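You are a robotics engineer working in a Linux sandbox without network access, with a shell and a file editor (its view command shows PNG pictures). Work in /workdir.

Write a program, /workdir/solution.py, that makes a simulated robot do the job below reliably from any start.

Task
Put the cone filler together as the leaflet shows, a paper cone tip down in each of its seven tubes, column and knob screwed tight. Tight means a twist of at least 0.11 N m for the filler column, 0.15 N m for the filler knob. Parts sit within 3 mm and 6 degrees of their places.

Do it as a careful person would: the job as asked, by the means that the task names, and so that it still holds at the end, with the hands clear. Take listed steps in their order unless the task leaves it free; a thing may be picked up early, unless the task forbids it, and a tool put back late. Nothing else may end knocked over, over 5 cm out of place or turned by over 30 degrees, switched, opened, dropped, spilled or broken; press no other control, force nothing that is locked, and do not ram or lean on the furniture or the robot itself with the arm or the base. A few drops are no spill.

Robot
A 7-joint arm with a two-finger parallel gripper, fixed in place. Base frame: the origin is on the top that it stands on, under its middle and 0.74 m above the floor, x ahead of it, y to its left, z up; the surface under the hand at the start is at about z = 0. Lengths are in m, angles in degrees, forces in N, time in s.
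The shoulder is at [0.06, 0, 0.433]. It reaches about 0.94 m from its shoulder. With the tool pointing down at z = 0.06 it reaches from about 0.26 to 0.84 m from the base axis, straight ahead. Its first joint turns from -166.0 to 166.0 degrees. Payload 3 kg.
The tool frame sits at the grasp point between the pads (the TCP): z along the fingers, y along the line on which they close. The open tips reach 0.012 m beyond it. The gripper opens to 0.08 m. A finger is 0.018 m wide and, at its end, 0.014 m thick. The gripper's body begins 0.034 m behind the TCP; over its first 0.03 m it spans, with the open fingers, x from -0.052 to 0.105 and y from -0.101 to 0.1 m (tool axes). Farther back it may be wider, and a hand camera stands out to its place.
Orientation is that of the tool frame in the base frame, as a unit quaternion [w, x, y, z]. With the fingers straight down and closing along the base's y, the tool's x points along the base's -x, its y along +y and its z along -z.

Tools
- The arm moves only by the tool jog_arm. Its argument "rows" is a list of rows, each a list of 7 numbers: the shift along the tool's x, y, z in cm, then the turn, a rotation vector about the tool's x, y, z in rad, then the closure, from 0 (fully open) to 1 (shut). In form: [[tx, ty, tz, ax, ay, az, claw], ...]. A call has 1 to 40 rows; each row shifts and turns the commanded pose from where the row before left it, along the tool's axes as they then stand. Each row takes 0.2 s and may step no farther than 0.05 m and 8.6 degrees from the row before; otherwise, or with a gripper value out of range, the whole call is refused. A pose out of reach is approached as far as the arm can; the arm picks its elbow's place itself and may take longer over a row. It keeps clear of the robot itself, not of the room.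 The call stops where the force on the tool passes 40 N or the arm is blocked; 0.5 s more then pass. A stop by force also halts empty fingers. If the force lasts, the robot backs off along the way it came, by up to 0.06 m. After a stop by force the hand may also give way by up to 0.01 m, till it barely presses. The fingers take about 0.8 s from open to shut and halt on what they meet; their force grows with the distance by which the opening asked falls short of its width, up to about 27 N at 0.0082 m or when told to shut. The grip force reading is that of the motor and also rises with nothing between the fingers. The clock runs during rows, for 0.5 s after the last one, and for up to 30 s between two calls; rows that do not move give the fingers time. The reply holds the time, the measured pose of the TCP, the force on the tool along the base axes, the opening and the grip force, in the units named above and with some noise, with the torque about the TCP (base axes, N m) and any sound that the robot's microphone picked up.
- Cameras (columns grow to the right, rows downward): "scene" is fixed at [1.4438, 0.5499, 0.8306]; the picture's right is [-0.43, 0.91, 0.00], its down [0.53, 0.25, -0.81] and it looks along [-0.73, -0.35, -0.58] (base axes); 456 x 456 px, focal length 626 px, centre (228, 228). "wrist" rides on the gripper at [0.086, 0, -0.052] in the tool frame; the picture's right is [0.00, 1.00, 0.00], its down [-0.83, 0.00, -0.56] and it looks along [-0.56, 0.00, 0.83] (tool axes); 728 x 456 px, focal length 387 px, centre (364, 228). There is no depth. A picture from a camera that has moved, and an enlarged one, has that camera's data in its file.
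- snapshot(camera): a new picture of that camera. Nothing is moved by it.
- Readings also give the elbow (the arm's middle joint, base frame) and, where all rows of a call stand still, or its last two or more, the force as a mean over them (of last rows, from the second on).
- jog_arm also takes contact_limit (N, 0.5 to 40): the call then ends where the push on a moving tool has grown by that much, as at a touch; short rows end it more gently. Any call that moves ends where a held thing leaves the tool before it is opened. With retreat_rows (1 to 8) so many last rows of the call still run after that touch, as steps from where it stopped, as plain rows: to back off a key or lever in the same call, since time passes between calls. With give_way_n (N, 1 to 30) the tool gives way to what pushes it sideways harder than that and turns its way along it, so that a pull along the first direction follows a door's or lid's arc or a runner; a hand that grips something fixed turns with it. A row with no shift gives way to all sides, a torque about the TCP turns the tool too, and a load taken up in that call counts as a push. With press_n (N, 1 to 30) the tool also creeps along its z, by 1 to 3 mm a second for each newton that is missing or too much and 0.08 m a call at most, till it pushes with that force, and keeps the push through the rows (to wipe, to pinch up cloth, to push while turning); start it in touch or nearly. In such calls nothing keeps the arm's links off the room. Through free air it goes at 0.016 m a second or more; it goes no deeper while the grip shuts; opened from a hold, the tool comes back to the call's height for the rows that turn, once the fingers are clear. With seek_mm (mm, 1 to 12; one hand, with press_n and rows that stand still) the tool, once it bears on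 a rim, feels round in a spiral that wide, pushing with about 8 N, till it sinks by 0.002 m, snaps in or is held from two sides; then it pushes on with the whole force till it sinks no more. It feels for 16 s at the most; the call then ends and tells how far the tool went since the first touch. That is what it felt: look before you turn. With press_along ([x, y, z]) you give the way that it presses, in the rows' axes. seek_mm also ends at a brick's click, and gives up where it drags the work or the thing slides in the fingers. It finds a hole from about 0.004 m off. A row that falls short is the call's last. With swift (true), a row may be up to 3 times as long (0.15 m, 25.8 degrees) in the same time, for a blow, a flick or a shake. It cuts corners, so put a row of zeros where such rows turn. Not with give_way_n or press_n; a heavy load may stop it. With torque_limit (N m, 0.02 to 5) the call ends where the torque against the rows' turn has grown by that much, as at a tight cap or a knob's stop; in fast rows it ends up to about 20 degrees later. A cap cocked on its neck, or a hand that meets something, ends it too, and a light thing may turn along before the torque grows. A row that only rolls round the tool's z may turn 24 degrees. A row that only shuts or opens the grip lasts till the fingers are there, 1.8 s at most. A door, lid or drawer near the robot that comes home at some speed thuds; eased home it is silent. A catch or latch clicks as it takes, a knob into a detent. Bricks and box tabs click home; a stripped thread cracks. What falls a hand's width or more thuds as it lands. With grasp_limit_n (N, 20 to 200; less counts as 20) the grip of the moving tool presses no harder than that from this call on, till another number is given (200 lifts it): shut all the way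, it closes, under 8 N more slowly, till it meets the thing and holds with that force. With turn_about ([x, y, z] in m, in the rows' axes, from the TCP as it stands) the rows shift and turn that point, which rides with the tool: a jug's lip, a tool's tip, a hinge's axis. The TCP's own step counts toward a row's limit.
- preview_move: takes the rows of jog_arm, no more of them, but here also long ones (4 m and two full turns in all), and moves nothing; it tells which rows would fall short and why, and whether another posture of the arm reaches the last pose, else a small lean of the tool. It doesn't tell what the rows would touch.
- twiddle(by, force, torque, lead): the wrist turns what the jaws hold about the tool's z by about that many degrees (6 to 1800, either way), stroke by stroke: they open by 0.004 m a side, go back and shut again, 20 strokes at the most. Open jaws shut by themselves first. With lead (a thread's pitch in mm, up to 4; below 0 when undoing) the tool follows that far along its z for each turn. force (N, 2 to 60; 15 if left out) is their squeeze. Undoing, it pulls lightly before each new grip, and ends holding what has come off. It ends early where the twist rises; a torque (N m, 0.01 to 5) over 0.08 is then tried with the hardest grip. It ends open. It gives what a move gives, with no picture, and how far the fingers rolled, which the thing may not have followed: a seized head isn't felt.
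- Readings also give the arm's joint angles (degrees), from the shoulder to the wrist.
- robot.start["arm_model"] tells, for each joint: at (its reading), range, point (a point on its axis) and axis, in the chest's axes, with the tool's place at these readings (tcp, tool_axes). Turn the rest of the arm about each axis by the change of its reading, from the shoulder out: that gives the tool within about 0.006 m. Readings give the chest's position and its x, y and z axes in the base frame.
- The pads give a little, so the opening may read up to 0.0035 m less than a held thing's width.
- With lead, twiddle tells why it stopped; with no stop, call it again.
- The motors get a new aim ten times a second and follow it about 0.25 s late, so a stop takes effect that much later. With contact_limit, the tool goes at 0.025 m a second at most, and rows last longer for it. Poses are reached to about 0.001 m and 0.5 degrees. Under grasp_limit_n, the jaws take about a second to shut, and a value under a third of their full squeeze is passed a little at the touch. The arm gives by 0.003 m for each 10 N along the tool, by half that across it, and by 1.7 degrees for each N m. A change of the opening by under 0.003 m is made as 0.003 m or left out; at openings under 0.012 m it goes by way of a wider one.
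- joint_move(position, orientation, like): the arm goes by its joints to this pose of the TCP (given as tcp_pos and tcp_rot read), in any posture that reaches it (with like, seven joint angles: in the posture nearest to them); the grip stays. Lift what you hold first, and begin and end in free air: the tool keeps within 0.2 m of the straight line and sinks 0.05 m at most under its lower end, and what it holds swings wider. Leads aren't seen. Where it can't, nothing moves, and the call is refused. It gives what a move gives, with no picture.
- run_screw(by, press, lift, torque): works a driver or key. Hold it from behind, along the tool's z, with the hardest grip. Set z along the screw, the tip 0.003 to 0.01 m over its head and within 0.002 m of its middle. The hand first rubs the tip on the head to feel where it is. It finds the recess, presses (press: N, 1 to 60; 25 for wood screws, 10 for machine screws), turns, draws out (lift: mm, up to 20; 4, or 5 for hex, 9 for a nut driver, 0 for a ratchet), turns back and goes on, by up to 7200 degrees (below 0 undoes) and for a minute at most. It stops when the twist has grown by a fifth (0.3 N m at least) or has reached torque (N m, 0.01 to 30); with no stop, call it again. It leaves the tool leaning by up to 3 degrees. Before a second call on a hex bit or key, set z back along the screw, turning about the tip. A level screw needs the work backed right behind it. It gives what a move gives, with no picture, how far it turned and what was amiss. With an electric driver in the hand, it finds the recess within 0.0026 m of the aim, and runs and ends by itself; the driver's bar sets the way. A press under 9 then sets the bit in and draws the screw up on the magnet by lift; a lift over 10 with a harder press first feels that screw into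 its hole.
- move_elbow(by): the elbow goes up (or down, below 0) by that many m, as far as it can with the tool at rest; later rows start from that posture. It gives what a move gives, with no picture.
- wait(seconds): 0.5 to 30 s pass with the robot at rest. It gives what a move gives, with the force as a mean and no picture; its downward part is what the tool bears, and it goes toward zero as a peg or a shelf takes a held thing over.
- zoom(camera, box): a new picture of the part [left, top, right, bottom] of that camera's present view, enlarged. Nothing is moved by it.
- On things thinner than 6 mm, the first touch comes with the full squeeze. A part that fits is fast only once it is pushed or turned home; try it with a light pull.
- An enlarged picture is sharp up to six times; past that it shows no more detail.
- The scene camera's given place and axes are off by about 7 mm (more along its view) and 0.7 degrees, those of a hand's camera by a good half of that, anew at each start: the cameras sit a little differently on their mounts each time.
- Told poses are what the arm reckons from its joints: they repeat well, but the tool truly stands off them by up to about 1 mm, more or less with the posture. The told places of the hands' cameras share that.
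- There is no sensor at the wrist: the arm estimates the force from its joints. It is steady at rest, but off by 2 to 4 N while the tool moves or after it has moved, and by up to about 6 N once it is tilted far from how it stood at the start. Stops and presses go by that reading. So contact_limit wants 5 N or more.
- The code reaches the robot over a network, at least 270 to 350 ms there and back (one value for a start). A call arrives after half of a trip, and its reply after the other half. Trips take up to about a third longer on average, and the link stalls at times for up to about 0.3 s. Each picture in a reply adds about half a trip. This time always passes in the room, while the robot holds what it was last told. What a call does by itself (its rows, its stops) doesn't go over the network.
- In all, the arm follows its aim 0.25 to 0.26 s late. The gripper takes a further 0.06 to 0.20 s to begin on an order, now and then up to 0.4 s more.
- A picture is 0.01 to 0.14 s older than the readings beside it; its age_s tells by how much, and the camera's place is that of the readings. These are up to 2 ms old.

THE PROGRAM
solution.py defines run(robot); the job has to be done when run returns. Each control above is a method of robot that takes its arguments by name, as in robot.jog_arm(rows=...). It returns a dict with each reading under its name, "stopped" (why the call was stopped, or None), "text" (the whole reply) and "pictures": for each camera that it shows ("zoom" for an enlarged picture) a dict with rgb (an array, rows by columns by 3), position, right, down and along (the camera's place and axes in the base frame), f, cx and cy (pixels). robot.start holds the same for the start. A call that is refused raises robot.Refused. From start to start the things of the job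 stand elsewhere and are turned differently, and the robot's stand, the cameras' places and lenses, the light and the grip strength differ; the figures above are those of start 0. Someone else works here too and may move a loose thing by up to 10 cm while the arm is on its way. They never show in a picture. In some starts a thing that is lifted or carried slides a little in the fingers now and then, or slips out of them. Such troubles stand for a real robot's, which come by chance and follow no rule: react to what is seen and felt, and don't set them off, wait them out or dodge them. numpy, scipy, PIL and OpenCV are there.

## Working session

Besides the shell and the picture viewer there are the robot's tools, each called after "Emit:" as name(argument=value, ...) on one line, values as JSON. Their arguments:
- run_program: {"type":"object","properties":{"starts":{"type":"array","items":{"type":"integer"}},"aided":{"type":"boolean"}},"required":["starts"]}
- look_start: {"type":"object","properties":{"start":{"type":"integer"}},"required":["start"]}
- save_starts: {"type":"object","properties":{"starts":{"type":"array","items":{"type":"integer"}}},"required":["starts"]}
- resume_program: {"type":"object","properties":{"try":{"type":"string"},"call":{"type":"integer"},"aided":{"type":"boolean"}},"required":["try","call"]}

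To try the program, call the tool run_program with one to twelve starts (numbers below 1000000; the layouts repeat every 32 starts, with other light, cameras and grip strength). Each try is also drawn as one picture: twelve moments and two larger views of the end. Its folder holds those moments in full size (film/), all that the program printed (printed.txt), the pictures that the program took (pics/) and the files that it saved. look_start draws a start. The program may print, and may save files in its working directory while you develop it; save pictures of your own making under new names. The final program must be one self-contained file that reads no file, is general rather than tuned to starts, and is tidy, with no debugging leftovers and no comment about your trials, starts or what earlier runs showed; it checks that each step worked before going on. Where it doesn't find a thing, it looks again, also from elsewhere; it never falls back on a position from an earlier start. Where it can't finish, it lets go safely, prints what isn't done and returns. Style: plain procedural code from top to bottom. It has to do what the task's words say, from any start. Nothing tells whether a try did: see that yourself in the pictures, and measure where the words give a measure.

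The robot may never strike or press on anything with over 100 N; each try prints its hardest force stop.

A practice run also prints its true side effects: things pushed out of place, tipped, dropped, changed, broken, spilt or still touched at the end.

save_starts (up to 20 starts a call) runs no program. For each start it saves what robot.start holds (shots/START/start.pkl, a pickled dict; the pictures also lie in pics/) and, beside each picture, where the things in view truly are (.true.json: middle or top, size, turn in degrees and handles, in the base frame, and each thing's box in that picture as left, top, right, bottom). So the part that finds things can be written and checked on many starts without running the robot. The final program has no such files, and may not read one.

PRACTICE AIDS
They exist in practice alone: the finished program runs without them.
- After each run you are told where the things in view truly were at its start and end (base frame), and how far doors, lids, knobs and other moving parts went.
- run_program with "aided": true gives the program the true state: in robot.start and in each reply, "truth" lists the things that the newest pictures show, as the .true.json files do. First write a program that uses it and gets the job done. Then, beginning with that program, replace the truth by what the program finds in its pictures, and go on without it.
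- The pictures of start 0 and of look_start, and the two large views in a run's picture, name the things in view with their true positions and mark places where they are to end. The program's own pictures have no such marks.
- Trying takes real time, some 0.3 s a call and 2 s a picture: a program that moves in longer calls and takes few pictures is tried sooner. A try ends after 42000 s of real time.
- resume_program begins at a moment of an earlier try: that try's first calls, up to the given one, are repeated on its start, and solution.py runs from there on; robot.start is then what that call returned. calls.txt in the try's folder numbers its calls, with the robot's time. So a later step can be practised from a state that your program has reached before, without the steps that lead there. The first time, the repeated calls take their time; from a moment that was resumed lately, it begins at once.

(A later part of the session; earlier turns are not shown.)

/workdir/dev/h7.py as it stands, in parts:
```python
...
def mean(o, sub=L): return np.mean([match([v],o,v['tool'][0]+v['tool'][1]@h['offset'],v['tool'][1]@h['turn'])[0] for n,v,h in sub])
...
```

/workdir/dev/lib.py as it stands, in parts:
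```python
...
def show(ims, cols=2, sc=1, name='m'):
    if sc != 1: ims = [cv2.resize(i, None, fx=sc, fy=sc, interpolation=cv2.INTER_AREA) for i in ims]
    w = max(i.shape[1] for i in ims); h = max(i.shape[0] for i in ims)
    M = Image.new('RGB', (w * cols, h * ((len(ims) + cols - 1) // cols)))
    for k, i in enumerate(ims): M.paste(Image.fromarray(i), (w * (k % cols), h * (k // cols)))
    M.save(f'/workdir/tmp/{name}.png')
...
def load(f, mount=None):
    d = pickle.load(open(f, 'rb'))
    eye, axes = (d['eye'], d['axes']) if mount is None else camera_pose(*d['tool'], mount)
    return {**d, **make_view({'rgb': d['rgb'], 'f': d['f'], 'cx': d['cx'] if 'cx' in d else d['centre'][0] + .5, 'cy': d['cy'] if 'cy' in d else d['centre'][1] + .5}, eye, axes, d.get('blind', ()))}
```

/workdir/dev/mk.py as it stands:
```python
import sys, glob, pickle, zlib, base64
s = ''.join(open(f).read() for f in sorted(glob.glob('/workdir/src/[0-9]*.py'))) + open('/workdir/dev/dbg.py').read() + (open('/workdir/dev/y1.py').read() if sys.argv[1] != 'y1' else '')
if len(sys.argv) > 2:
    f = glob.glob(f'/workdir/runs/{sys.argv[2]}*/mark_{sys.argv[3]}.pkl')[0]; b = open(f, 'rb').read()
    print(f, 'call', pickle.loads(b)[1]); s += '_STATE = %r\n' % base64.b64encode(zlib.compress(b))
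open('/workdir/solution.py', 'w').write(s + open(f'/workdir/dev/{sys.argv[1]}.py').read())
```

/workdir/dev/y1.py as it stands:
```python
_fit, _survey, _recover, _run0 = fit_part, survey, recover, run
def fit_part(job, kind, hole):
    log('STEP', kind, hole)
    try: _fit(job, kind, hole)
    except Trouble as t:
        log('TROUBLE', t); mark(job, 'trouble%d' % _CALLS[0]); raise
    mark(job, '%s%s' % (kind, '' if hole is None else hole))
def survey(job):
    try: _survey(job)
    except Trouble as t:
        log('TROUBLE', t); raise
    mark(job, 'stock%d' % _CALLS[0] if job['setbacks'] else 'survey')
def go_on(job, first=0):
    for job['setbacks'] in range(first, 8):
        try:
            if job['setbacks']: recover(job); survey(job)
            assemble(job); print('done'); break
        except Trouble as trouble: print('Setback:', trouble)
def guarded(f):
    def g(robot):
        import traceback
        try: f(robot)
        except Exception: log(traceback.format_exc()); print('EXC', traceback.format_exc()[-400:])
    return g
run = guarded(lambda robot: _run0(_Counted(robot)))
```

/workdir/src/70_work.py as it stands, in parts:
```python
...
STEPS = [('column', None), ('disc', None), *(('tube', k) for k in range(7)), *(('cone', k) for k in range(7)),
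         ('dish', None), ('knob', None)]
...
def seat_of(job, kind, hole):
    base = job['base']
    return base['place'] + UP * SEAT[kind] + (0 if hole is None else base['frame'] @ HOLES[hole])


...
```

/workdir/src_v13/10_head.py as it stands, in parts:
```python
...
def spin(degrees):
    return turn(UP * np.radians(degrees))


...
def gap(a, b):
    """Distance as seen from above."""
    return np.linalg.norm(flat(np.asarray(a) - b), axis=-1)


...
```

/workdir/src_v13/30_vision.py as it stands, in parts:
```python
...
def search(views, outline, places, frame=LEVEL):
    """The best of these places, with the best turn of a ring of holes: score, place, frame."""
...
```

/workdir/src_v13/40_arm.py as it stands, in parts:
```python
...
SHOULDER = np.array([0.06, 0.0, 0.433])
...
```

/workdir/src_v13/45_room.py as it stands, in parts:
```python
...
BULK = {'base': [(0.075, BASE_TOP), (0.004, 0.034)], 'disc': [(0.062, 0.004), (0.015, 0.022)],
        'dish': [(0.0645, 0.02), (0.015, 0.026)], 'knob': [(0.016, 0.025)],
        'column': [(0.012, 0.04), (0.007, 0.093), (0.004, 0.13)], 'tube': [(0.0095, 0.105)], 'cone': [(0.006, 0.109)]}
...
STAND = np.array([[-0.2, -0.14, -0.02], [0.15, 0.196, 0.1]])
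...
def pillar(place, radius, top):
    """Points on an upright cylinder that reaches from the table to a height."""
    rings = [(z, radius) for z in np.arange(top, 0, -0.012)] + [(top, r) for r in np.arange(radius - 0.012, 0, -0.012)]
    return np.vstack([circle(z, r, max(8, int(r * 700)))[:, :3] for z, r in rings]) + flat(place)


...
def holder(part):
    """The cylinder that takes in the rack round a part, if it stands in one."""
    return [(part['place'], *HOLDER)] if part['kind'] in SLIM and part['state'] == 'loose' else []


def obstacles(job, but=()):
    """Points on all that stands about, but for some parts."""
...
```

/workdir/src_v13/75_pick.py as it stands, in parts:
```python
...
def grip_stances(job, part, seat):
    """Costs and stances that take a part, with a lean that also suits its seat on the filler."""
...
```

```bash
cd /workdir; grep -E "^(overl|dish|knob|stray|TROUBLE|MARK|sight|step clear|held|grips|SEATED)|LOST" runs/076_start40/log.txt | cut -c1-190 | head -60
```

```text
grips [(3.1, [7.0, 0.0]), (3.7, [19.0, 0.0]), (4.1, [-161.0, 0.0])]
grips [(10.9, [-92.0, 21.0]), (11.8, [-92.0, 28.0]), (11.9, [-104.0, 28.0])]
grips [(10.9, [-92.0, 21.0]), (11.8, [-92.0, 28.0]), (11.9, [-104.0, 28.0])]
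sight dish 0.13 [-5.4, 12.4, -0.0] [-5.9, -231.7, -0.0]
TROUBLE the dish is not where it was
MARK trouble532 532 cpu 5
dish [0.44, 0.19, 0.18, 0.09, 0.09, 0.08, 0.08] [[-43.1, -213.5, 0.0]]
knob [0.74, 0.36, 0.36] [[262.9, -272.8, 0.0]]
stray knob 0.86 [264.3, -274.9, 12.5] False
overlooked dish [0.44, 0.19, 0.18, 0.09, 0.09, 0.08, 0.08]
stray dish 0.85 [-40.9, -212.3, 13.0] False
MARK stock563 563 cpu 12
grips [(2.6, [-5.0, 0.0]), (2.7, [7.0, 0.0]), (2.9, [19.0, 0.0])]
grips [(15.4, [-79.0, 35.0]), (16.0, [-91.0, 28.0]), (17.3, [-67.0, 35.0])]
grips [(15.4, [-79.0, 35.0]), (16.0, [-91.0, 28.0]), (17.3, [-67.0, 35.0])]
sight dish 0.82 [-0.6, -0.1, -0.0] [-41.5, -212.4, -0.0]
sight dish 0.79 [0.1, -0.0, -0.0] [-41.4, -212.5, -0.1]
step clear [0.0, 0.0, 0.0] 8.2 40.9
held dish 1 score 0.77 moved [-0.2, 0.2, 0.5] turned [-0.2 -0.2 -0. ] offset [-16.4, 0.2, 23.4] 
SEATED dish 0.73 [0.0, -0.6, -0.7] -0.0
MARK dish 588 cpu 19
grips [(2.5, [-5.0, 0.0]), (2.6, [7.0, 0.0]), (2.8, [19.0, 0.0])]
sight knob 0.89 [0.3, 0.0, 0.0] [264.6, -274.9, -0.0]
sight knob 0.86 [0.1, 0.2, -0.0] [264.7, -274.7, -0.0]
  #599 LOST t1243 [264.5, -274.9, 55.4] 0.0 the held thing left the tool; the commanded pose is now the measured one
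TROUBLE the knob slipped out of the fingers
MARK trouble599 599 cpu 21
knob [0.44, 0.38, 0.38, 0.37, 0.36, 0.27, 0.25] [[-137.7, -486.9, 0.0]]
stray knob 0.39 [-153.1, -385.0, 12.5] False
stray knob 0.31 [-156.6, -384.2, 12.8] -119
stray knob 0.21 [-139.6, -365.3, 15.7] 0
stray knob 0.41 [-152.8, -385.3, 12.5] False
stray knob 0.34 [-155.8, -384.6, 12.8] -119
stray knob 0.22 [-138.4, -379.2, 15.7] 0
stray knob 0.36 [227.2, -704.9, 12.5] False
stray knob 0.35 [221.2, -707.2, 12.8] -77
stray knob 0.37 [235.1, -694.2, 15.7] -145
stray knob 0.08 [36.2, -164.9, 12.5] False
stray knob 0.03 [54.2, -162.3, 12.8] -92
stray knob 0.0 [27.3, -179.7, 14.8] 160
stray knob 0.03 [-23.5, -818.1, 12.5] False
stray knob 0.04 [-19.7, -816.2, 12.8] -96
stray knob 0.0 [-38.7, -841.7, 14.8] -25
stray knob 0.14 [141.1, -820.8, 12.5] False
stray knob 0.19 [135.8, -828.1, 12.8] -85
stray knob 0.37 [132.2, -828.0, 15.7] 30
MARK stock646 646 cpu 49
TROUBLE no knob was found
MARK trouble646 646 cpu 49
knob [0.81, 0.41, 0.4, 0.38, 0.31, 0.26, 0.25] [[262.3, -274.9, 0.0]]
stray knob 0.87 [264.4, -274.6, 12.5] False
MARK stock669 669 cpu 53
grips [(2.6, [7.0, 0.0]), (2.6, [-5.0, 0.0]), (2.8, [19.0, 0.0])]
grips [(2.5, [7.0, 0.0]), (2.5, [-5.0, 0.0]), (2.7, [19.0, 0.0])]
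sight knob 0.88 [0.5, -0.5, 0.0] [264.9, -275.1, 0.0]
sight knob 0.9 [-0.4, 0.9, -0.0] [264.4, -274.2, 0.0]
held knob 1 score 0.70 moved [-0.1, 0.1, -0.4] turned [-0.  0. -0.] offset [-0.2, 0.1, 19.9] 
SEATED knob 0.84 [-0.3, 0.3, 0.1] -21.6
MARK knob 715 cpu 57
```

```bash
cd /workdir; python3 dev/mk.py y1; rm -rf src_v13 src_v12b; cp -r src src_v13
```

```text
(no output)
```

Emit:
run_program(starts=[212,213,214,215,216,217,218,219,220,221,222,223])

```text
start 212: the program ran to its end; ended at 1103 s after 489 calls; force stops 0; side effects: none; picture: runs/077_start212/film.png
truly, at the start (base frame, m): filler base middle [0.409, 0.206, 0.017], turned 121.0 degrees; guide disc middle [0.23, 0.142, 0.011], turned 138.0 degrees; cone tube middle [0.248, -0.081, 0.059], turned 37.0 degrees; paper cone middle [0.639, 0.325, 0.061], turned 34.0 degrees; cone tube middle [0.281, -0.055, 0.059], turned 37.0 degrees; paper cone middle [0.674, 0.348, 0.061], turned 34.0 degrees; cone tube middle [0.315, -0.03, 0.059], turned 37.0 degrees; paper cone middle [0.709, 0.372, 0.061], turned 34.0 degrees; cone tube middle [0.348, -0.005, 0.059], turned 37.0 degrees; paper cone middle [0.743, 0.396, 0.061], turned 34.0 degrees; cone tube middle [0.234, -0.028, 0.059], turned 37.0 degrees; paper cone middle [0.629, 0.378, 0.061], turned 34.0 degrees; cone tube middle [0.268, -0.003, 0.059], turned 37.0 degrees; paper cone middle [0.663, 0.402, 0.061], turned 34.0 degrees; cone tube middle [0.302, 0.023, 0.059], turned 37.0 degrees; paper cone middle [0.698, 0.425, 0.061], turned 34.0 degrees
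truly, at the end (base frame, m): filler base middle [0.409, 0.206, 0.017], turned 121.0 degrees; guide disc middle [0.409, 0.206, 0.073], turned 172.0 degrees; cone tube middle [0.403, 0.164, 0.063], turned 37.0 degrees; paper cone middle [0.452, 0.209, 0.069], turned 19.0 degrees; paper cone middle [0.396, 0.245, 0.069], turned -33.0 degrees; cone tube middle [0.433, 0.242, 0.063], turned 135.0 degrees; paper cone middle [0.371, 0.184, 0.069], turned 35.0 degrees; cone tube middle [0.452, 0.209, 0.063], turned 41.0 degrees; paper cone middle [0.438, 0.175, 0.069], turned 21.0 degrees; cone tube middle [0.438, 0.175, 0.063], turned 71.0 degrees; paper cone middle [0.433, 0.242, 0.069], turned 95.0 degrees; cone tube middle [0.372, 0.184, 0.063], turned -53.0 degrees; paper cone middle [0.368, 0.221, 0.069], turned 45.0 degrees; paper cone middle [0.403, 0.164, 0.069], turned 1.0 degrees; filling dish middle [0.409, 0.205, 0.129], turned -37.0 degrees; filler knob middle [0.409, 0.206, 0.155], turned -51.0 degrees
The cone filler is put together.

start 213: the program ran to its end; ended at 1182 s after 505 calls; force stops 0; side effects: none; picture: runs/077_start213/film.png
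truly, at the start (base frame, m): filler base middle [0.48, 0.244, 0.017], turned 100.0 degrees; guide disc middle [0.709, 0.413, 0.011], turned -141.0 degrees; cone tube middle [0.608, 0.596, 0.059], turned -130.0 degrees; paper cone middle [0.244, 0.315, 0.061], turned -146.0 degrees; cone tube middle [0.581, 0.564, 0.059], turned -130.0 degrees; paper cone middle [0.21, 0.291, 0.061], turned -146.0 degrees; cone tube middle [0.554, 0.532, 0.059], turned -130.0 degrees; paper cone middle [0.175, 0.267, 0.061], turned -146.0 degrees; cone tube middle [0.527, 0.5, 0.059], turned -130.0 degrees; paper cone middle [0.14, 0.244, 0.061], turned -146.0 degrees; cone tube middle [0.633, 0.548, 0.059], turned -130.0 degrees; paper cone middle [0.255, 0.262, 0.061], turned -146.0 degrees; cone tube middle [0.606, 0.516, 0.059], turned -130.0 degrees; paper cone middle [0.22, 0.238, 0.061], turned -146.0 degrees; cone tube middle [0.579, 0.484, 0.059], turned -130.0 degrees; paper cone middle [0.186, 0.214, 0.061], turned -146.0 degrees
truly, at the end (base frame, m): filler base middle [0.48, 0.244, 0.017], turned 99.0 degrees; guide disc middle [0.48, 0.244, 0.073], turned -159.0 degrees; cone tube middle [0.521, 0.231, 0.063], turned 61.0 degrees; paper cone middle [0.514, 0.269, 0.069], turned -168.0 degrees; cone tube middle [0.458, 0.207, 0.063], turned -70.0 degrees; paper cone middle [0.483, 0.287, 0.069], turned -173.0 degrees; cone tube middle [0.448, 0.273, 0.063], turned -147.0 degrees; paper cone middle [0.436, 0.238, 0.069], turned -167.0 degrees; cone tube middle [0.515, 0.268, 0.063], turned -123.0 degrees; paper cone middle [0.495, 0.204, 0.069], turned 126.0 degrees; cone tube middle [0.496, 0.204, 0.063], turned -90.0 degrees; paper cone middle [0.448, 0.273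, 0.069], turned -107.0 degrees; cone tube middle [0.437, 0.238, 0.063], turned 5.0 degrees; paper cone middle [0.457, 0.207, 0.069], turned 102.0 degrees; cone tube middle [0.483, 0.287, 0.063], turned -71.0 degrees; paper cone middle [0.52, 0.231, 0.069], turned 174.0 degrees
The cone filler is put together.

start 214: the program ran to its end; ended at 1108 s after 484 calls; force stops 0; side effects: none; picture: runs/077_start214/film.png
truly, at the start (base frame, m): filler base middle [0.373, 0.221, 0.017], turned -48.0 degrees; guide disc middle [0.251, 0.055, 0.011], turned -52.0 degrees; cone tube middle [0.348, -0.077, 0.059], turned 37.0 degrees; paper cone middle [0.653, 0.233, 0.061], turned 43.0 degrees; cone tube middle [0.382, -0.052, 0.059], turned 37.0 degrees; paper cone middle [0.684, 0.262, 0.061], turned 43.0 degrees; cone tube middle [0.415, -0.027, 0.059], turned 37.0 degrees; paper cone middle [0.715, 0.29, 0.061], turned 43.0 degrees; cone tube middle [0.448, -0.001, 0.059], turned 37.0 degrees; paper cone middle [0.745, 0.319, 0.061], turned 43.0 degrees; cone tube middle [0.335, -0.025, 0.059], turned 37.0 degrees; paper cone middle [0.635, 0.284, 0.061], turned 43.0 degrees; cone tube middle [0.368, 0.001, 0.059], turned 37.0 degrees; paper cone middle [0.665, 0.313, 0.061], turned 43.0 degrees; cone tube middle [0.402, 0.026, 0.059], turned 37.0 degrees; paper cone middle [0.696, 0.341, 0.061], turned 43.0 degrees
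truly, at the end (base frame, m): filler base middle [0.373, 0.221, 0.017], turned -48.0 degrees; guide disc middle [0.373, 0.22, 0.073], turned -101.0 degrees; cone tube middle [0.393, 0.183, 0.063], turned 54.0 degrees; paper cone middle [0.405, 0.248, 0.069], turned 22.0 degrees; cone tube middle [0.332, 0.209, 0.063], turned 168.0 degrees; paper cone middle [0.338, 0.246, 0.069], turned -26.0 degrees; cone tube middle [0.371, 0.263, 0.063], turned 165.0 degrees; paper cone middle [0.355, 0.181, 0.069], turned 60.0 degrees; cone tube middle [0.405, 0.248, 0.063], turned 60.0 degrees; paper cone middle [0.415, 0.212, 0.069], turned 38.0 degrees; cone tube middle [0.415, 0.213, 0.063], turned 110.0 degrees; paper cone middle [0.372, 0.262, 0.069], turned 142.0 degrees; cone tube middle [0.356, 0.181, 0.063], turned -41.0 degrees; paper cone middle [0.331, 0.208, 0.069], turned -115.0 degrees; paper cone middle [0.391, 0.183, 0.069], turned 34.0 degrees; filling dish middle [0.374, 0.22, 0.129], turned -53.0 degrees
The cone filler is put together.

start 215: the program ran to its end; ended at 621 s after 262 calls; force stops 0; side effects: none; picture: runs/077_start215/film.png
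truly, at the start (base frame, m): filler base middle [0.429, 0.225, 0.017], turned 45.0 degrees; guide disc middle [0.203, 0.145, 0.011], turned 45.0 degrees; cone tube middle [0.223, -0.064, 0.059], turned 26.0 degrees; paper cone middle [0.609, 0.257, 0.061], turned 48.0 degrees; cone tube middle [0.261, -0.045, 0.059], turned 26.0 degrees; paper cone middle [0.637, 0.289, 0.061], turned 48.0 degrees; cone tube middle [0.299, -0.027, 0.059], turned 26.0 degrees; paper cone middle [0.665, 0.32, 0.061], turned 48.0 degrees; cone tube middle [0.337, -0.009, 0.059], turned 26.0 degrees; paper cone middle [0.693, 0.351, 0.061], turned 48.0 degrees; cone tube middle [0.221, -0.009, 0.059], turned 26.0 degrees; paper cone middle [0.586, 0.306, 0.061], turned 48.0 degrees; cone tube middle [0.259, 0.009, 0.059], turned 26.0 degrees; paper cone middle [0.614, 0.338, 0.061], turned 48.0 degrees; cone tube middle [0.296, 0.027, 0.059], turned 26.0 degrees; paper cone middle [0.642, 0.369, 0.061], turned 48.0 degrees
truly, at the end (base frame, m): filler base middle [0.429, 0.225, 0.017], turned 45.0 degrees; guide disc middle [0.128, 0.15, 0.011], turned 44.0 degrees; cone tube middle [0.223, -0.064, 0.059], turned 26.0 degrees; paper cone middle [0.609, 0.257, 0.061], turned 48.0 degrees; cone tube middle [0.261, -0.045, 0.059], turned 26.0 degrees; paper cone middle [0.637, 0.289, 0.061], turned 48.0 degrees; cone tube middle [0.299, -0.027, 0.059], turned 26.0 degrees; paper cone middle [0.665, 0.32, 0.061], turned 48.0 degrees; cone tube middle [0.337, -0.009, 0.059], turned 26.0 degrees; paper cone middle [0.693, 0.351, 0.061], turned 48.0 degrees; cone tube middle [0.221, -0.009, 0.059], turned 26.0 degrees; paper cone middle [0.586, 0.306, 0.061], turned 48.0 degrees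; cone tube middle [0.259, 0.009, 0.059], turned 26.0 degrees; paper cone middle [0.614, 0.338, 0.061], turned 48.0 degrees; cone tube middle [0.296, 0.027, 0.059], turned 26.0 degrees; paper cone middle [0.642, 0.369, 0.061], turned 48.0 degrees
Setback: the disc is not where it was
Setback: the disc is out of reach
Setback: no disc was found
Setback: the disc is out of reach
Setback: the disc is out of reach
Setback: no disc was found
Not done: disc, tube 1, tube 2, tube 3, tube 4, tube 5, tube 6, tube 7, cone 1, cone 2, cone 3, cone 4, cone 5, cone 6, cone 7, dish, knob

start 216: the program ran to its end; ended at 1173 s after 527 calls; force stops 0; side effects: none; picture: runs/077_start216/film.png
truly, at the start (base frame, m): filler base middle [0.482, -0.073, 0.017], turned 178.0 degrees; guide disc middle [0.801, -0.095, 0.011], turned -60.0 degrees; cone tube middle [0.78, 0.093, 0.059], turned 169.0 degrees; paper cone middle [0.351, 0.065, 0.061], turned 154.0 degrees; cone tube middle [0.738, 0.1, 0.059], turned 169.0 degrees; paper cone middle [0.313, 0.083, 0.061], turned 154.0 degrees; cone tube middle [0.697, 0.108, 0.059], turned 169.0 degrees; paper cone middle [0.276, 0.101, 0.061], turned 154.0 degrees; cone tube middle [0.656, 0.116, 0.059], turned 169.0 degrees; paper cone middle [0.238, 0.12, 0.061], turned 154.0 degrees; cone tube middle [0.75, 0.047, 0.059], turned 169.0 degrees; paper cone middle [0.31, 0.029, 0.061], turned 154.0 degrees; cone tube middle [0.709, 0.055, 0.059], turned 169.0 degrees; paper cone middle [0.273, 0.047, 0.061], turned 154.0 degrees; cone tube middle [0.667, 0.063, 0.059], turned 169.0 degrees; paper cone middle [0.235, 0.066, 0.061], turned 154.0 degrees
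truly, at the end (base frame, m): filler base middle [0.482, -0.073, 0.017], turned 178.0 degrees; guide disc middle [0.483, -0.073, 0.073], turned -80.0 degrees; cone tube middle [0.515, -0.101, 0.063], turned 137.0 degrees; paper cone middle [0.524, -0.064, 0.069], turned 142.0 degrees; cone tube middle [0.448, -0.099, 0.063], turned 98.0 degrees; paper cone middle [0.502, -0.035, 0.069], turned 103.0 degrees; cone tube middle [0.465, -0.033, 0.063], turned 9.0 degrees; paper cone middle [0.442, -0.061, 0.069], turned -144.0 degrees; cone tube middle [0.525, -0.065, 0.063], turned -151.0 degrees; paper cone middle [0.481, -0.116, 0.069], turned 117.0 degrees; cone tube middle [0.481, -0.116, 0.063], turned -155.0 degrees; paper cone middle [0.465, -0.033, 0.069], turned -158.0 degrees; cone tube middle [0.441, -0.062, 0.063], turned -20.0 degrees; paper cone middle [0.449, -0.099, 0.069], turned 78.0 degrees; cone tube middle [0.502, -0.035, 0.063], turned -125.0 degrees; paper cone middle [0.515, -0.101, 0.069], turned 130.0 degrees
Setback: the tube slipped out of the fingers
The cone filler is put together.

start 217: the program ran to its end; ended at 1175 s after 495 calls; force stops 0; side effects: none; picture: runs/077_start217/film.png
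truly, at the start (base frame, m): filler base middle [0.052, -0.515, 0.017], turned 66.0 degrees; guide disc middle [-0.038, -0.705, 0.011], turned 86.0 degrees; cone tube middle [0.201, -0.832, 0.059], turned 89.0 degrees; paper cone middle [0.183, -0.333, 0.061], turned 88.0 degrees; cone tube middle [0.202, -0.79, 0.059], turned 89.0 degrees; paper cone middle [0.184, -0.291, 0.061], turned 88.0 degrees; cone tube middle [0.203, -0.748, 0.059], turned 89.0 degrees; paper cone middle [0.186, -0.249, 0.061], turned 88.0 degrees; cone tube middle [0.204, -0.706, 0.059], turned 89.0 degrees; paper cone middle [0.188, -0.207, 0.061], turned 88.0 degrees; cone tube middle [0.152, -0.81, 0.059], turned 89.0 degrees; paper cone middle [0.133, -0.31, 0.061], turned 88.0 degrees; cone tube middle [0.153, -0.768, 0.059], turned 89.0 degrees; paper cone middle [0.135, -0.268, 0.061], turned 88.0 degrees; cone tube middle [0.153, -0.726, 0.059], turned 89.0 degrees; paper cone middle [0.137, -0.226, 0.061], turned 88.0 degrees
truly, at the end (base frame, m): filler base middle [0.052, -0.515, 0.017], turned 65.0 degrees; guide disc middle [0.052, -0.515, 0.074], turned 101.0 degrees; cone tube middle [0.07, -0.554, 0.063], turned -133.0 degrees; paper cone middle [0.094, -0.526, 0.07], turned 98.0 degrees; cone tube middle [0.011, -0.524, 0.063], turned -94.0 degrees; paper cone middle [0.053, -0.472, 0.069], turned 83.0 degrees; cone tube middle [0.053, -0.473, 0.063], turned 177.0 degrees; paper cone middle [0.019, -0.487, 0.07], turned 4.0 degrees; cone tube middle [0.093, -0.525, 0.063], turned -161.0 degrees; paper cone middle [0.032, -0.554, 0.069], turned 50.0 degrees; cone tube middle [0.033, -0.553, 0.063], turned -132.0 degrees; paper cone middle [0.087, -0.489, 0.07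], turned 113.0 degrees; cone tube middle [0.019, -0.489, 0.064], turned 168.0 degrees; paper cone middle [0.009, -0.524, 0.07], turned 56.0 degrees; cone tube middle [0.085, -0.489, 0.064], turned -113.0 degrees; paper cone middle [0.069, -0.555, 0.069], turned 70.0 degrees
The cone filler is put together.

start 218: the program ran to its end; ended at 1100 s after 502 calls; force stops 0; side effects: none; picture: runs/077_start218/film.png
truly, at the start (base frame, m): filler base middle [0.289, -0.315, 0.017], turned 88.0 degrees; guide disc middle [0.192, -0.129, 0.011], turned 40.0 degrees; cone tube middle [-0.022, -0.219, 0.059], turned -57.0 degrees; paper cone middle [0.361, -0.617, 0.061], turned -15.0 degrees; cone tube middle [0.001, -0.255, 0.059], turned -57.0 degrees; paper cone middle [0.401, -0.627, 0.061], turned -15.0 degrees; cone tube middle [0.024, -0.29, 0.059], turned -57.0 degrees; paper cone middle [0.442, -0.638, 0.061], turned -15.0 degrees; cone tube middle [0.046, -0.326, 0.059], turned -57.0 degrees; paper cone middle [0.482, -0.648, 0.061], turned -15.0 degrees; cone tube middle [0.032, -0.21, 0.059], turned -57.0 degrees; paper cone middle [0.394, -0.574, 0.061], turned -15.0 degrees; cone tube middle [0.055, -0.245, 0.059], turned -57.0 degrees; paper cone middle [0.434, -0.584, 0.061], turned -15.0 degrees; cone tube middle [0.077, -0.281, 0.059], turned -57.0 degrees; paper cone middle [0.475, -0.595, 0.061], turned -15.0 degrees
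truly, at the end (base frame, m): filler base middle [0.289, -0.315, 0.017], turned 88.0 degrees; guide disc middle [0.289, -0.315, 0.073], turned -17.0 degrees; cone tube middle [0.296, -0.357, 0.063], turned 8.0 degrees; paper cone middle [0.301, -0.273, 0.069], turned -46.0 degrees; cone tube middle [0.246, -0.312, 0.063], turned -73.0 degrees; paper cone middle [0.246, -0.313, 0.069], turned -142.0 degrees; paper cone middle [0.296, -0.357, 0.069], turned -48.0 degrees; cone tube middle [0.329, -0.298, 0.063], turned 22.0 degrees; paper cone middle [0.326, -0.335, 0.069], turned -11.0 degrees; cone tube middle [0.326, -0.335, 0.063], turned -59.0 degrees; paper cone middle [0.329, -0.298, 0.069], turned 18.0 degrees; cone tube middle [0.26, -0.347, 0.063], turned -61.0 degrees; paper cone middle [0.265, -0.278, 0.069], turned 3.0 degrees; cone tube middle [0.264, -0.279, 0.063], turned -143.0 degrees; paper cone middle [0.26, -0.348, 0.069], turned -175.0 degrees; filling dish middle [0.289, -0.315, 0.129], turned -73.0 degrees
The cone filler is put together.

start 219: the program ran to its end; ended at 1403 s after 672 calls; force stops 0; side effects: filler knob on the floor; picture: runs/077_start219/film.png
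truly, at the start (base frame, m): filler base middle [0.31, 0.418, 0.017], turned -42.0 degrees; guide disc middle [0.498, 0.517, 0.011], turned -139.0 degrees; cone tube middle [0.444, 0.733, 0.059], turned -126.0 degrees; paper cone middle [0.067, 0.353, 0.061], turned -156.0 degrees; cone tube middle [0.419, 0.699, 0.059], turned -126.0 degrees; paper cone middle [0.029, 0.336, 0.061], turned -156.0 degrees; cone tube middle [0.394, 0.666, 0.059], turned -126.0 degrees; paper cone middle [-0.01, 0.32, 0.061], turned -156.0 degrees; cone tube middle [0.37, 0.632, 0.059], turned -126.0 degrees; paper cone middle [-0.048, 0.303, 0.061], turned -156.0 degrees; cone tube middle [0.472, 0.687, 0.059], turned -126.0 degrees; paper cone middle [0.068, 0.299, 0.061], turned -156.0 degrees; cone tube middle [0.447, 0.653, 0.059], turned -126.0 degrees; paper cone middle [0.029, 0.282, 0.061], turned -156.0 degrees; cone tube middle [0.422, 0.619, 0.059], turned -126.0 degrees; paper cone middle [-0.009, 0.265, 0.061], turned -156.0 degrees
truly, at the end (base frame, m): filler base middle [0.31, 0.418, 0.017], turned -42.0 degrees; guide disc middle [0.31, 0.417, 0.073], turned 163.0 degrees; paper cone middle [0.339, 0.448, 0.069], turned -151.0 degrees; paper cone middle [0.303, 0.459, 0.069], turned 165.0 degrees; cone tube middle [0.272, 0.439, 0.063], turned -152.0 degrees; paper cone middle [0.272, 0.438, 0.069], turned -136.0 degrees; cone tube middle [0.339, 0.449, 0.063], turned -111.0 degrees; cone tube middle [0.304, 0.46, 0.063], turned -74.0 degrees; paper cone middle [0.352, 0.414, 0.069], turned 144.0 degrees; filling dish middle [0.31, 0.418, 0.129], turned -94.0 degrees; filler column middle [0.31, 0.418, 0.087], turned -47.0 degrees; filler knob middle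 [-0.12, 0.194, -0.725], turned -77.0 degrees; cone rack middle [0.019, 0.305, 0.02], turned -156.0 degrees; leaflet middle [0.509, 0.148, 0.133], turned -136.0 degrees; cone box middle [0.226, -0.17, 0.063], turned -104.0 degrees
Setback: the knob slipped out of the fingers
Setback: no knob was found
Setback: no knob was found
Setback: no knob was found
Setback: no knob was found
Setback: no knob was found
Not done: knob

start 220: the program ran to its end; ended at 646 s after 259 calls; force stops 0; side effects: none; picture: runs/077_start220/film.png
truly, at the start (base frame, m): filler base middle [0.325, 0.415, 0.017], turned -153.0 degrees; guide disc middle [0.567, 0.585, 0.011], turned 54.0 degrees; cone tube middle [0.456, 0.715, 0.059], turned -145.0 degrees; paper cone middle [0.065, 0.373, 0.061], turned -128.0 degrees; cone tube middle [0.422, 0.691, 0.059], turned -145.0 degrees; paper cone middle [0.039, 0.34, 0.061], turned -128.0 degrees; cone tube middle [0.387, 0.667, 0.059], turned -145.0 degrees; paper cone middle [0.013, 0.307, 0.061], turned -128.0 degrees; cone tube middle [0.353, 0.642, 0.059], turned -145.0 degrees; paper cone middle [-0.013, 0.274, 0.061], turned -128.0 degrees; cone tube middle [0.468, 0.662, 0.059], turned -145.0 degrees; paper cone middle [0.091, 0.326, 0.061], turned -128.0 degrees; cone tube middle [0.433, 0.638, 0.059], turned -145.0 degrees; paper cone middle [0.065, 0.293, 0.061], turned -128.0 degrees; cone tube middle [0.399, 0.614, 0.059], turned -145.0 degrees; paper cone middle [0.039, 0.26, 0.061], turned -128.0 degrees
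truly, at the end (base frame, m): filler base middle [0.325, 0.415, 0.017], turned -153.0 degrees; guide disc middle [0.635, 0.614, 0.011], turned 56.0 degrees; cone tube middle [0.456, 0.715, 0.059], turned -145.0 degrees; paper cone middle [0.065, 0.373, 0.061], turned -128.0 degrees; cone tube middle [0.422, 0.691, 0.059], turned -145.0 degrees; paper cone middle [0.039, 0.34, 0.061], turned -128.0 degrees; cone tube middle [0.387, 0.667, 0.059], turned -145.0 degrees; paper cone middle [0.013, 0.307, 0.061], turned -128.0 degrees; cone tube middle [0.353, 0.642, 0.059], turned -145.0 degrees; paper cone middle [-0.013, 0.274, 0.061], turned -128.0 degrees; cone tube middle [0.468, 0.662, 0.059], turned -145.0 degrees; paper cone middle [0.091, 0.326, 0.061], turned -128.0 degrees; cone tube middle [0.433, 0.638, 0.059], turned -145.0 degrees; paper cone middle [0.065, 0.293, 0.061], turned -128.0 degrees; cone tube middle [0.399, 0.614, 0.059], turned -145.0 degrees; paper cone middle [0.039, 0.26, 0.061], turned -128.0 degrees
Setback: the disc is not where it was
Setback: the disc is out of reach
Setback: the disc is out of reach
Setback: the disc is out of reach
Setback: the disc is out of reach
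Setback: the disc is out of reach
Not done: disc, tube 1, tube 2, tube 3, tube 4, tube 5, tube 6, tube 7, cone 1, cone 2, cone 3, cone 4, cone 5, cone 6, cone 7, dish, knob

start 221: the program ran to its end; ended at 1161 s after 488 calls; force stops 0; side effects: none; picture: runs/077_start221/film.png
truly, at the start (base frame, m): filler base middle [0.406, 0.285, 0.017], turned 46.0 degrees; guide disc middle [0.657, 0.532, 0.011], turned 155.0 degrees; cone tube middle [0.477, 0.632, 0.059], turned -140.0 degrees; paper cone middle [0.179, 0.376, 0.061], turned -146.0 degrees; cone tube middle [0.445, 0.605, 0.059], turned -140.0 degrees; paper cone middle [0.144, 0.352, 0.061], turned -146.0 degrees; cone tube middle [0.412, 0.579, 0.059], turned -140.0 degrees; paper cone middle [0.109, 0.329, 0.061], turned -146.0 degrees; cone tube middle [0.38, 0.552, 0.059], turned -140.0 degrees; paper cone middle [0.074, 0.306, 0.061], turned -146.0 degrees; cone tube middle [0.493, 0.58, 0.059], turned -140.0 degrees; paper cone middle [0.19, 0.322, 0.061], turned -146.0 degrees; cone tube middle [0.46, 0.553, 0.059], turned -140.0 degrees; paper cone middle [0.155, 0.299, 0.061], turned -146.0 degrees; cone tube middle [0.428, 0.527, 0.059], turned -140.0 degrees; filling dish middle [0.272, 0.117, 0.013], turned -139.0 degrees
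truly, at the end (base frame, m): filler base middle [0.406, 0.285, 0.017], turned 46.0 degrees; guide disc middle [0.406, 0.286, 0.073], turned -6.0 degrees; cone tube middle [0.447, 0.272, 0.063], turned 125.0 degrees; paper cone middle [0.442, 0.309, 0.069], turned -167.0 degrees; cone tube middle [0.384, 0.249, 0.063], turned -76.0 degrees; paper cone middle [0.41, 0.329, 0.069], turned -120.0 degrees; cone tube middle [0.376, 0.315, 0.063], turned 25.0 degrees; paper cone middle [0.363, 0.28, 0.069], turned 174.0 degrees; cone tube middle [0.442, 0.309, 0.063], turned -116.0 degrees; paper cone middle [0.422, 0.245, 0.069], turned 151.0 degrees; cone tube middle [0.421, 0.245, 0.063], turned -112.0 degrees; paper cone middle [0.376, 0.316, 0.069], turned -112.0 degrees; paper cone middle [0.383, 0.249, 0.069], turned -136.0 degrees; cone tube middle [0.411, 0.329, 0.063], turned -87.0 degrees; paper cone middle [0.447, 0.271, 0.069], turned 172.0 degrees; filling dish middle [0.406, 0.286, 0.129], turned -113.0 degrees
The cone filler is put together.

start 222: the program ran to its end; ended at 1191 s after 521 calls; force stops 0; side effects: none; picture: runs/077_start222/film.png
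truly, at the start (base frame, m): filler base middle [0.483, -0.077, 0.017], turned -111.0 degrees; guide disc middle [0.684, -0.143, 0.011], turned -33.0 degrees; cone tube middle [0.816, 0.065, 0.059], turned 175.0 degrees; paper cone middle [0.364, 0.136, 0.061], turned -174.0 degrees; cone tube middle [0.774, 0.069, 0.059], turned 175.0 degrees; paper cone middle [0.322, 0.131, 0.061], turned -174.0 degrees; cone tube middle [0.732, 0.072, 0.059], turned 175.0 degrees; paper cone middle [0.281, 0.127, 0.061], turned -174.0 degrees; cone tube middle [0.691, 0.076, 0.059], turned 175.0 degrees; paper cone middle [0.239, 0.123, 0.061], turned -174.0 degrees; cone tube middle [0.791, 0.017, 0.059], turned 175.0 degrees; paper cone middle [0.349, 0.084, 0.061], turned -174.0 degrees; cone tube middle [0.749, 0.021, 0.059], turned 175.0 degrees; paper cone middle [0.307, 0.08, 0.061], turned -174.0 degrees; cone tube middle [0.707, 0.024, 0.059], turned 175.0 degrees; paper cone middle [0.265, 0.075, 0.061], turned -174.0 degrees
truly, at the end (base frame, m): filler base middle [0.483, -0.077, 0.017], turned -111.0 degrees; guide disc middle [0.483, -0.077, 0.073], turned -13.0 degrees; cone tube middle [0.522, -0.095, 0.063], turned 40.0 degrees; paper cone middle [0.52, -0.057, 0.069], turned 164.0 degrees; cone tube middle [0.457, -0.111, 0.063], turned 117.0 degrees; paper cone middle [0.456, -0.043, 0.069], turned 156.0 degrees; paper cone middle [0.456, -0.11, 0.069], turned 92.0 degrees; cone tube middle [0.521, -0.058, 0.063], turned -136.0 degrees; paper cone middle [0.521, -0.095, 0.069], turned 156.0 degrees; cone tube middle [0.493, -0.118, 0.063], turned -130.0 degrees; paper cone middle [0.493, -0.035, 0.069], turned -145.0 degrees; cone tube middle [0.44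, -0.077, 0.063], turned 26.0 degrees; paper cone middle [0.44, -0.078, 0.069], turned 65.0 degrees; cone tube middle [0.492, -0.035, 0.063], turned -73.0 degrees; paper cone middle [0.492, -0.118, 0.069], turned 163.0 degrees; filling dish middle [0.483, -0.077, 0.129], turned 83.0 degrees
Setback: the disc is not where it was
The cone filler is put together.

start 223: the program ran to its end; ended at 1146 s after 518 calls; force stops 0; side effects: none; picture: runs/077_start223/film.png
truly, at the start (base frame, m): filler base middle [0.507, 0.087, 0.017], turned -170.0 degrees; guide disc middle [0.733, 0.014, 0.011], turned -76.0 degrees; cone tube middle [0.762, 0.22, 0.059], turned -161.0 degrees; paper cone middle [0.309, 0.201, 0.061], turned 177.0 degrees; cone tube middle [0.722, 0.207, 0.059], turned -161.0 degrees; paper cone middle [0.267, 0.204, 0.061], turned 177.0 degrees; cone tube middle [0.683, 0.193, 0.059], turned -161.0 degrees; paper cone middle [0.225, 0.206, 0.061], turned 177.0 degrees; cone tube middle [0.643, 0.179, 0.059], turned -161.0 degrees; paper cone middle [0.183, 0.208, 0.061], turned 177.0 degrees; cone tube middle [0.758, 0.166, 0.059], turned -161.0 degrees; paper cone middle [0.285, 0.152, 0.061], turned 177.0 degrees; cone tube middle [0.719, 0.153, 0.059], turned -161.0 degrees; paper cone middle [0.243, 0.155, 0.061], turned 177.0 degrees; cone tube middle [0.679, 0.139, 0.059], turned -161.0 degrees; paper cone middle [0.201, 0.157, 0.061], turned 177.0 degrees
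truly, at the end (base frame, m): filler base middle [0.507, 0.087, 0.017], turned -170.0 degrees; guide disc middle [0.507, 0.087, 0.073], turned -69.0 degrees; cone tube middle [0.544, 0.066, 0.063], turned 50.0 degrees; paper cone middle [0.546, 0.103, 0.069], turned 174.0 degrees; cone tube middle [0.478, 0.055, 0.063], turned 105.0 degrees; paper cone middle [0.521, 0.128, 0.069], turned 137.0 degrees; paper cone middle [0.463, 0.091, 0.069], turned -40.0 degrees; cone tube middle [0.547, 0.103, 0.063], turned -132.0 degrees; paper cone middle [0.477, 0.056, 0.069], turned 52.0 degrees; cone tube middle [0.514, 0.045, 0.063], turned -133.0 degrees; paper cone middle [0.483, 0.122, 0.069], turned -134.0 degrees; cone tube middle [0.464, 0.09, 0.063], turned -153.0 degrees; paper cone middle [0.514, 0.045, 0.069], turned 129.0 degrees; cone tube middle [0.519, 0.128, 0.063], turned -110.0 degrees; paper cone middle [0.543, 0.065, 0.069], turned 146.0 degrees; filling dish middle [0.507, 0.087, 0.129], turned -176.0 degrees
Setback: the dish is not where it was
The cone filler is put together.
```

```bash
cd /workdir; for s in 215 220; do grep -E "^(overl|disc|stray disc|TROUBLE|sight disc|grips)" runs/077_start$s/log.txt | cut -c1-150 | tail -n +3 | head -14; echo; done; sed -n '/STEP knob/,/TROUBLE/p' runs/077_start219/log.txt | head -24 | cut -c1-200
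```

```text
grips [(1.2, [17.0, 0.0]), (1.2, [29.0, 0.0]), (1.3, [41.0, 0.0])]
grips [(16.2, [9.0, 42.0]), (17.4, [-15.0, 42.0]), (23.2, [-3.0, 42.0])]
sight disc 0.26 [12.6, 8.2, 0.0] [216.9, 153.3, 0.0]
TROUBLE the disc is not where it was
disc [0.61, 0.17, 0.17, 0.16, 0.14, 0.12, 0.09] [[128.9, 150.9, 0.0]]
grips [(2.0, [92.0, 0.0]), (2.0, [80.0, 0.0]), (2.1, [104.0, 0.0])]
grips [(16337358.8, [-91.0, -7.0]), (24090799.6, [77.0, 42.0]), (24090800.9, [77.0, 35.0])]
TROUBLE the disc is out of reach
disc [0.44, 0.18, 0.15, 0.13, 0.12, 0.11, 0.1] [[129.5, 151.6, 0.0]]
overlooked disc [0.44, 0.18, 0.15, 0.13, 0.12, 0.11, 0.1]
stray disc 0.33 [128.2, 150.5, 11.0] False
TROUBLE no disc was found
disc [0.62, 0.2, 0.15, 0.15, 0.14, 0.12, 0.11] [[129.5, 151.6, 0.0]]
grips [(19273347.0, [77.0, 35.0]), (23583581.5, [65.0, 28.0]), (24337246.3, [-91.0, -7.0])]

grips [(0.9, [73.0, 0.0]), (0.9, [61.0, 0.0]), (1.0, [85.0, 0.0])]
grips [(2.4, [109.0, 0.0]), (2.5, [121.0, 0.0]), (2.5, [133.0, 0.0])]
sight disc 0.18 [2.3, 8.6, -0.0] [568.8, 593.6, -0.0]
TROUBLE the disc is not where it was
disc [0.81, 0.19, 0.18, 0.17, 0.17, 0.16, 0.15] [[634.1, 613.6, 0.0]]
grips [(1.8, [17.0, 0.0]), (1.9, [5.0, 0.0]), (1.9, [29.0, 0.0])]
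grips []
TROUBLE the disc is out of reach
disc [0.55, 0.17, 0.17, 0.17, 0.14, 0.12, 0.09] [[633.4, 613.6, 0.0]]
overlooked disc [0.55, 0.17, 0.17, 0.17, 0.14, 0.12, 0.09]
stray disc 0.96 [634.8, 614.4, 11.0] False
grips []
TROUBLE the disc is out of reach
disc [0.94, 0.21, 0.17, 0.17, 0.15, 0.14, 0.14] [[634.1, 614.3, 0.0]]

STEP knob None
grips [(2.4, [55.0, 0.0]), (3.0, [31.0, 0.0]), (3.0, [19.0, 0.0])]
cheapest [(2.4, [0.2, 0.32, 0.02, 54.83, 0.0]), (3.0, [0.2, 0.32, 0.02, 30.83, 0.0])]
  #446 jog_ t919 [310.2, 418.6, 211.7, 33.8, 6.9] q [66, 15, -7, 135, 8, 37, 18] F [-0.8, -1.5, -0.6] M [0.12, -0.24, 0.09] w 0.0445 0.0  
way 7.8 0.212 27.0
  #447 join t921 [197.2, 320.7, 179.7, 54.8, -0.2] q [70, 3, -3, 165, 0, 12, 12] F [-1.3, -2.0, -1.5] M [0.26, -0.24, 0.02] w 0.0445 0.1  
  #448 join t922 [197.3, 321.2, 90.1, 54.7, 0.1] q [67, 25, 0, 160, 2, -4, 10] F [-0.9, -0.7, -0.6] M [0.01, -0.2, 0.21] w 0.0445 0.0  
  look 96
sight knob 0.93 [-0.1, 1.9, 0.0] [197.1, 322.5, 0.0]
  #450 jog_ t924 [197.7, 322.7, 49.1, 54.7, 0.1] q [67, 34, 0, 156, 2, -10, 10] F [-1.6, -1.4, -0.6] M [0.19, -0.32, 0.02] w 0.0445 0.1  
  look 97
sight knob 0.92 [0.6, 1.2, 0.0] [197.7, 323.7, 0.0]
  #452 jog_ t928 [198.6, 324.3, 20.3, 54.7, 0.1] q [67, 40, 1, 152, 2, -13, 10] F [-2.4, -1.3, -0.6] M [0.22, -0.33, 0.25] w 0.0445 0.1  
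  #453 jog_ t929 [198.6, 324.3, 20.3, 54.7, 0.1] q [67, 40, 1, 152, 2, -13, 10] F [-2.4, -1.2, -0.5] M [0.21, -0.34, 0.24] w 0.0307 23.9  
  #454 jog_ t931 [198.1, 323.7, 54.7, 54.7, 0.1] q [67, 33, 0, 156, 2, -9, 10] F [-0.9, -1.5, -0.6] M [0.19, -0.13, -0.02] w 0.0307 24.1  
ends [(1.0, [155.0, 0.0]), (1.1, [167.0, 0.0]), (1.4, [143.0, 0.0])]
way 18.6 0.205 21.9
  TEXT joint_move heard: thud | stopped: the held thing left the tool; the commanded pose is now the measured one
  #455 LOST t933 [197.7, 324.1, 145.0] 0.0 the held thing left the tool; the commanded pose is now the measured one
TROUBLE the knob slipped out of the fingers
STEP knob None
TROUBLE no knob was found
STEP knob None
TROUBLE no knob was found
```

```bash
cd /workdir; export OMP_NUM_THREADS=1 OPENBLAS_NUM_THREADS=1; cat > dev/r9.py <<'E'
exec(open('/workdir/dev/lib.py').read())
ims=[]
for s in (215,220,219):
    fs=sorted(glob.glob(f'/workdir/runs/077_start{s}/pics/*_scene.png'),key=lambda f:int(f.split('/')[-1].split('_')[0]))
    ims.append(np.array(Image.open(fs[3 if s!=219 else 1]).convert('RGB')))
show(ims,3,1)
E
python3 dev/r9.py
```

```text
(no output)
```

View /workdir/tmp/m.png

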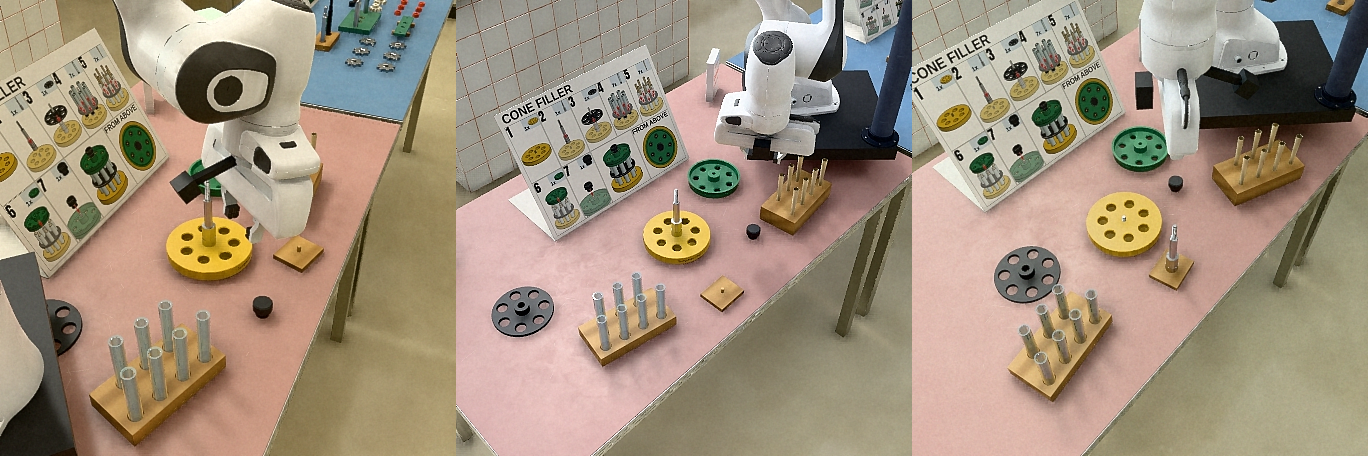

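```bash
cd /workdir; export OMP_NUM_THREADS=1 OPENBLAS_NUM_THREADS=1; nproc; cat > dev/mc.py <<'E'
exec(open('/workdir/dev/lib.py').read())
import re, multiprocessing as mp
def jobs():
    out={}
    for f in sorted(glob.glob('/workdir/runs/0[3-9]*_start*/mark_survey.pkl')):
        j=pickle.load(open(f,'rb'))[0]
        if len(j['parts'])==19 and 'fixed' in j and 'spots' in j: out[int(re.search(r'start(\d+)',f).group(1))%32]=j
    return out
def stage(j,kind):
    import copy; j=copy.deepcopy(j); j['held']=None
    for k,h in STEPS:
        if k==kind: break
        p=[p for p in j['parts'] if p['kind']==k and p['state']=='loose'][0]
        j['fixed']=np.vstack([j['fixed'],*(pillar(*c) for c in holder(p))])
        p.update(state='set',hole=h,place=seat_of(j,k,h))
    return j,[p for p in j['parts'] if p['kind']==kind][0]
def cases(j,part):
    p0=part['place'].copy(); pts=obstacles(j,[part]); pts=pts[((pts<STAND[0]-1e-3)|(pts>STAND[1]+1e-3)).any(1)&(gap(pts,SHOULDER)>0.08)]
    for d,a in itertools.product((0.05,0.075,0.095),range(0,360,45)):
        p=p0+spin(a+d*600)[:,0]*d
        if gap(pts,p).min()>BULK[part['kind']][0][0]-(0.012 if part['kind']!='knob' else 0.005):
            part['place']=p; yield p
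    part['place']=p0
def one(a):
    L,j0,kind=a; j,part=stage(j0,kind); p0=part['place'].copy(); res=[]
    for p in cases(j,part):
        o=grip_stances(j,part,seat_of(j,kind,None)); res.append((min([c for c,_ in o],default=np.inf),p.copy()))
    return L,kind,p0,res
if __name__=='__main__':
    J=jobs(); print(sorted(J))
    R=mp.Pool(4).map(one,[(L,j,k) for L,j in sorted(J.items()) for k in ('disc','dish','knob')],1)
    pickle.dump(R,open('/workdir/tmp/mc.pkl','wb'))
    for kind in ('disc','dish','knob'):
        rr=[r for r in R if r[1]==kind]
        print(kind,'mean share out of reach %.3f'%np.mean([np.mean([c>=200 for c,_ in r[3]]) for r in rr if r[3]]))
        for L,_,p0,res in rr:
            bad=[p for c,p in res if c>=200]
            if bad: print('  ',L,np.round(p0[:2],2).tolist(),f'{len(bad)}/{len(res)}','far',sum(gap(p,SHOULDER)>0.7 for p in bad),'near',sum(gap(p,np.clip(p,*STAND))<0.06 for p in bad))
E
time timeout 570 python3 dev/mc.py
```

```text
1
[0, 1, 2, 3, 4, 5, 6, 7, 8, 9, 10, 11, 12, 13, 14, 15, 16, 17, 18, 19, 20, 21, 22, 23, 24, 25, 26, 27, 28, 29, 30, 31]
real	9m30.012s
user	0m0.442s
sys	0m0.068s
```

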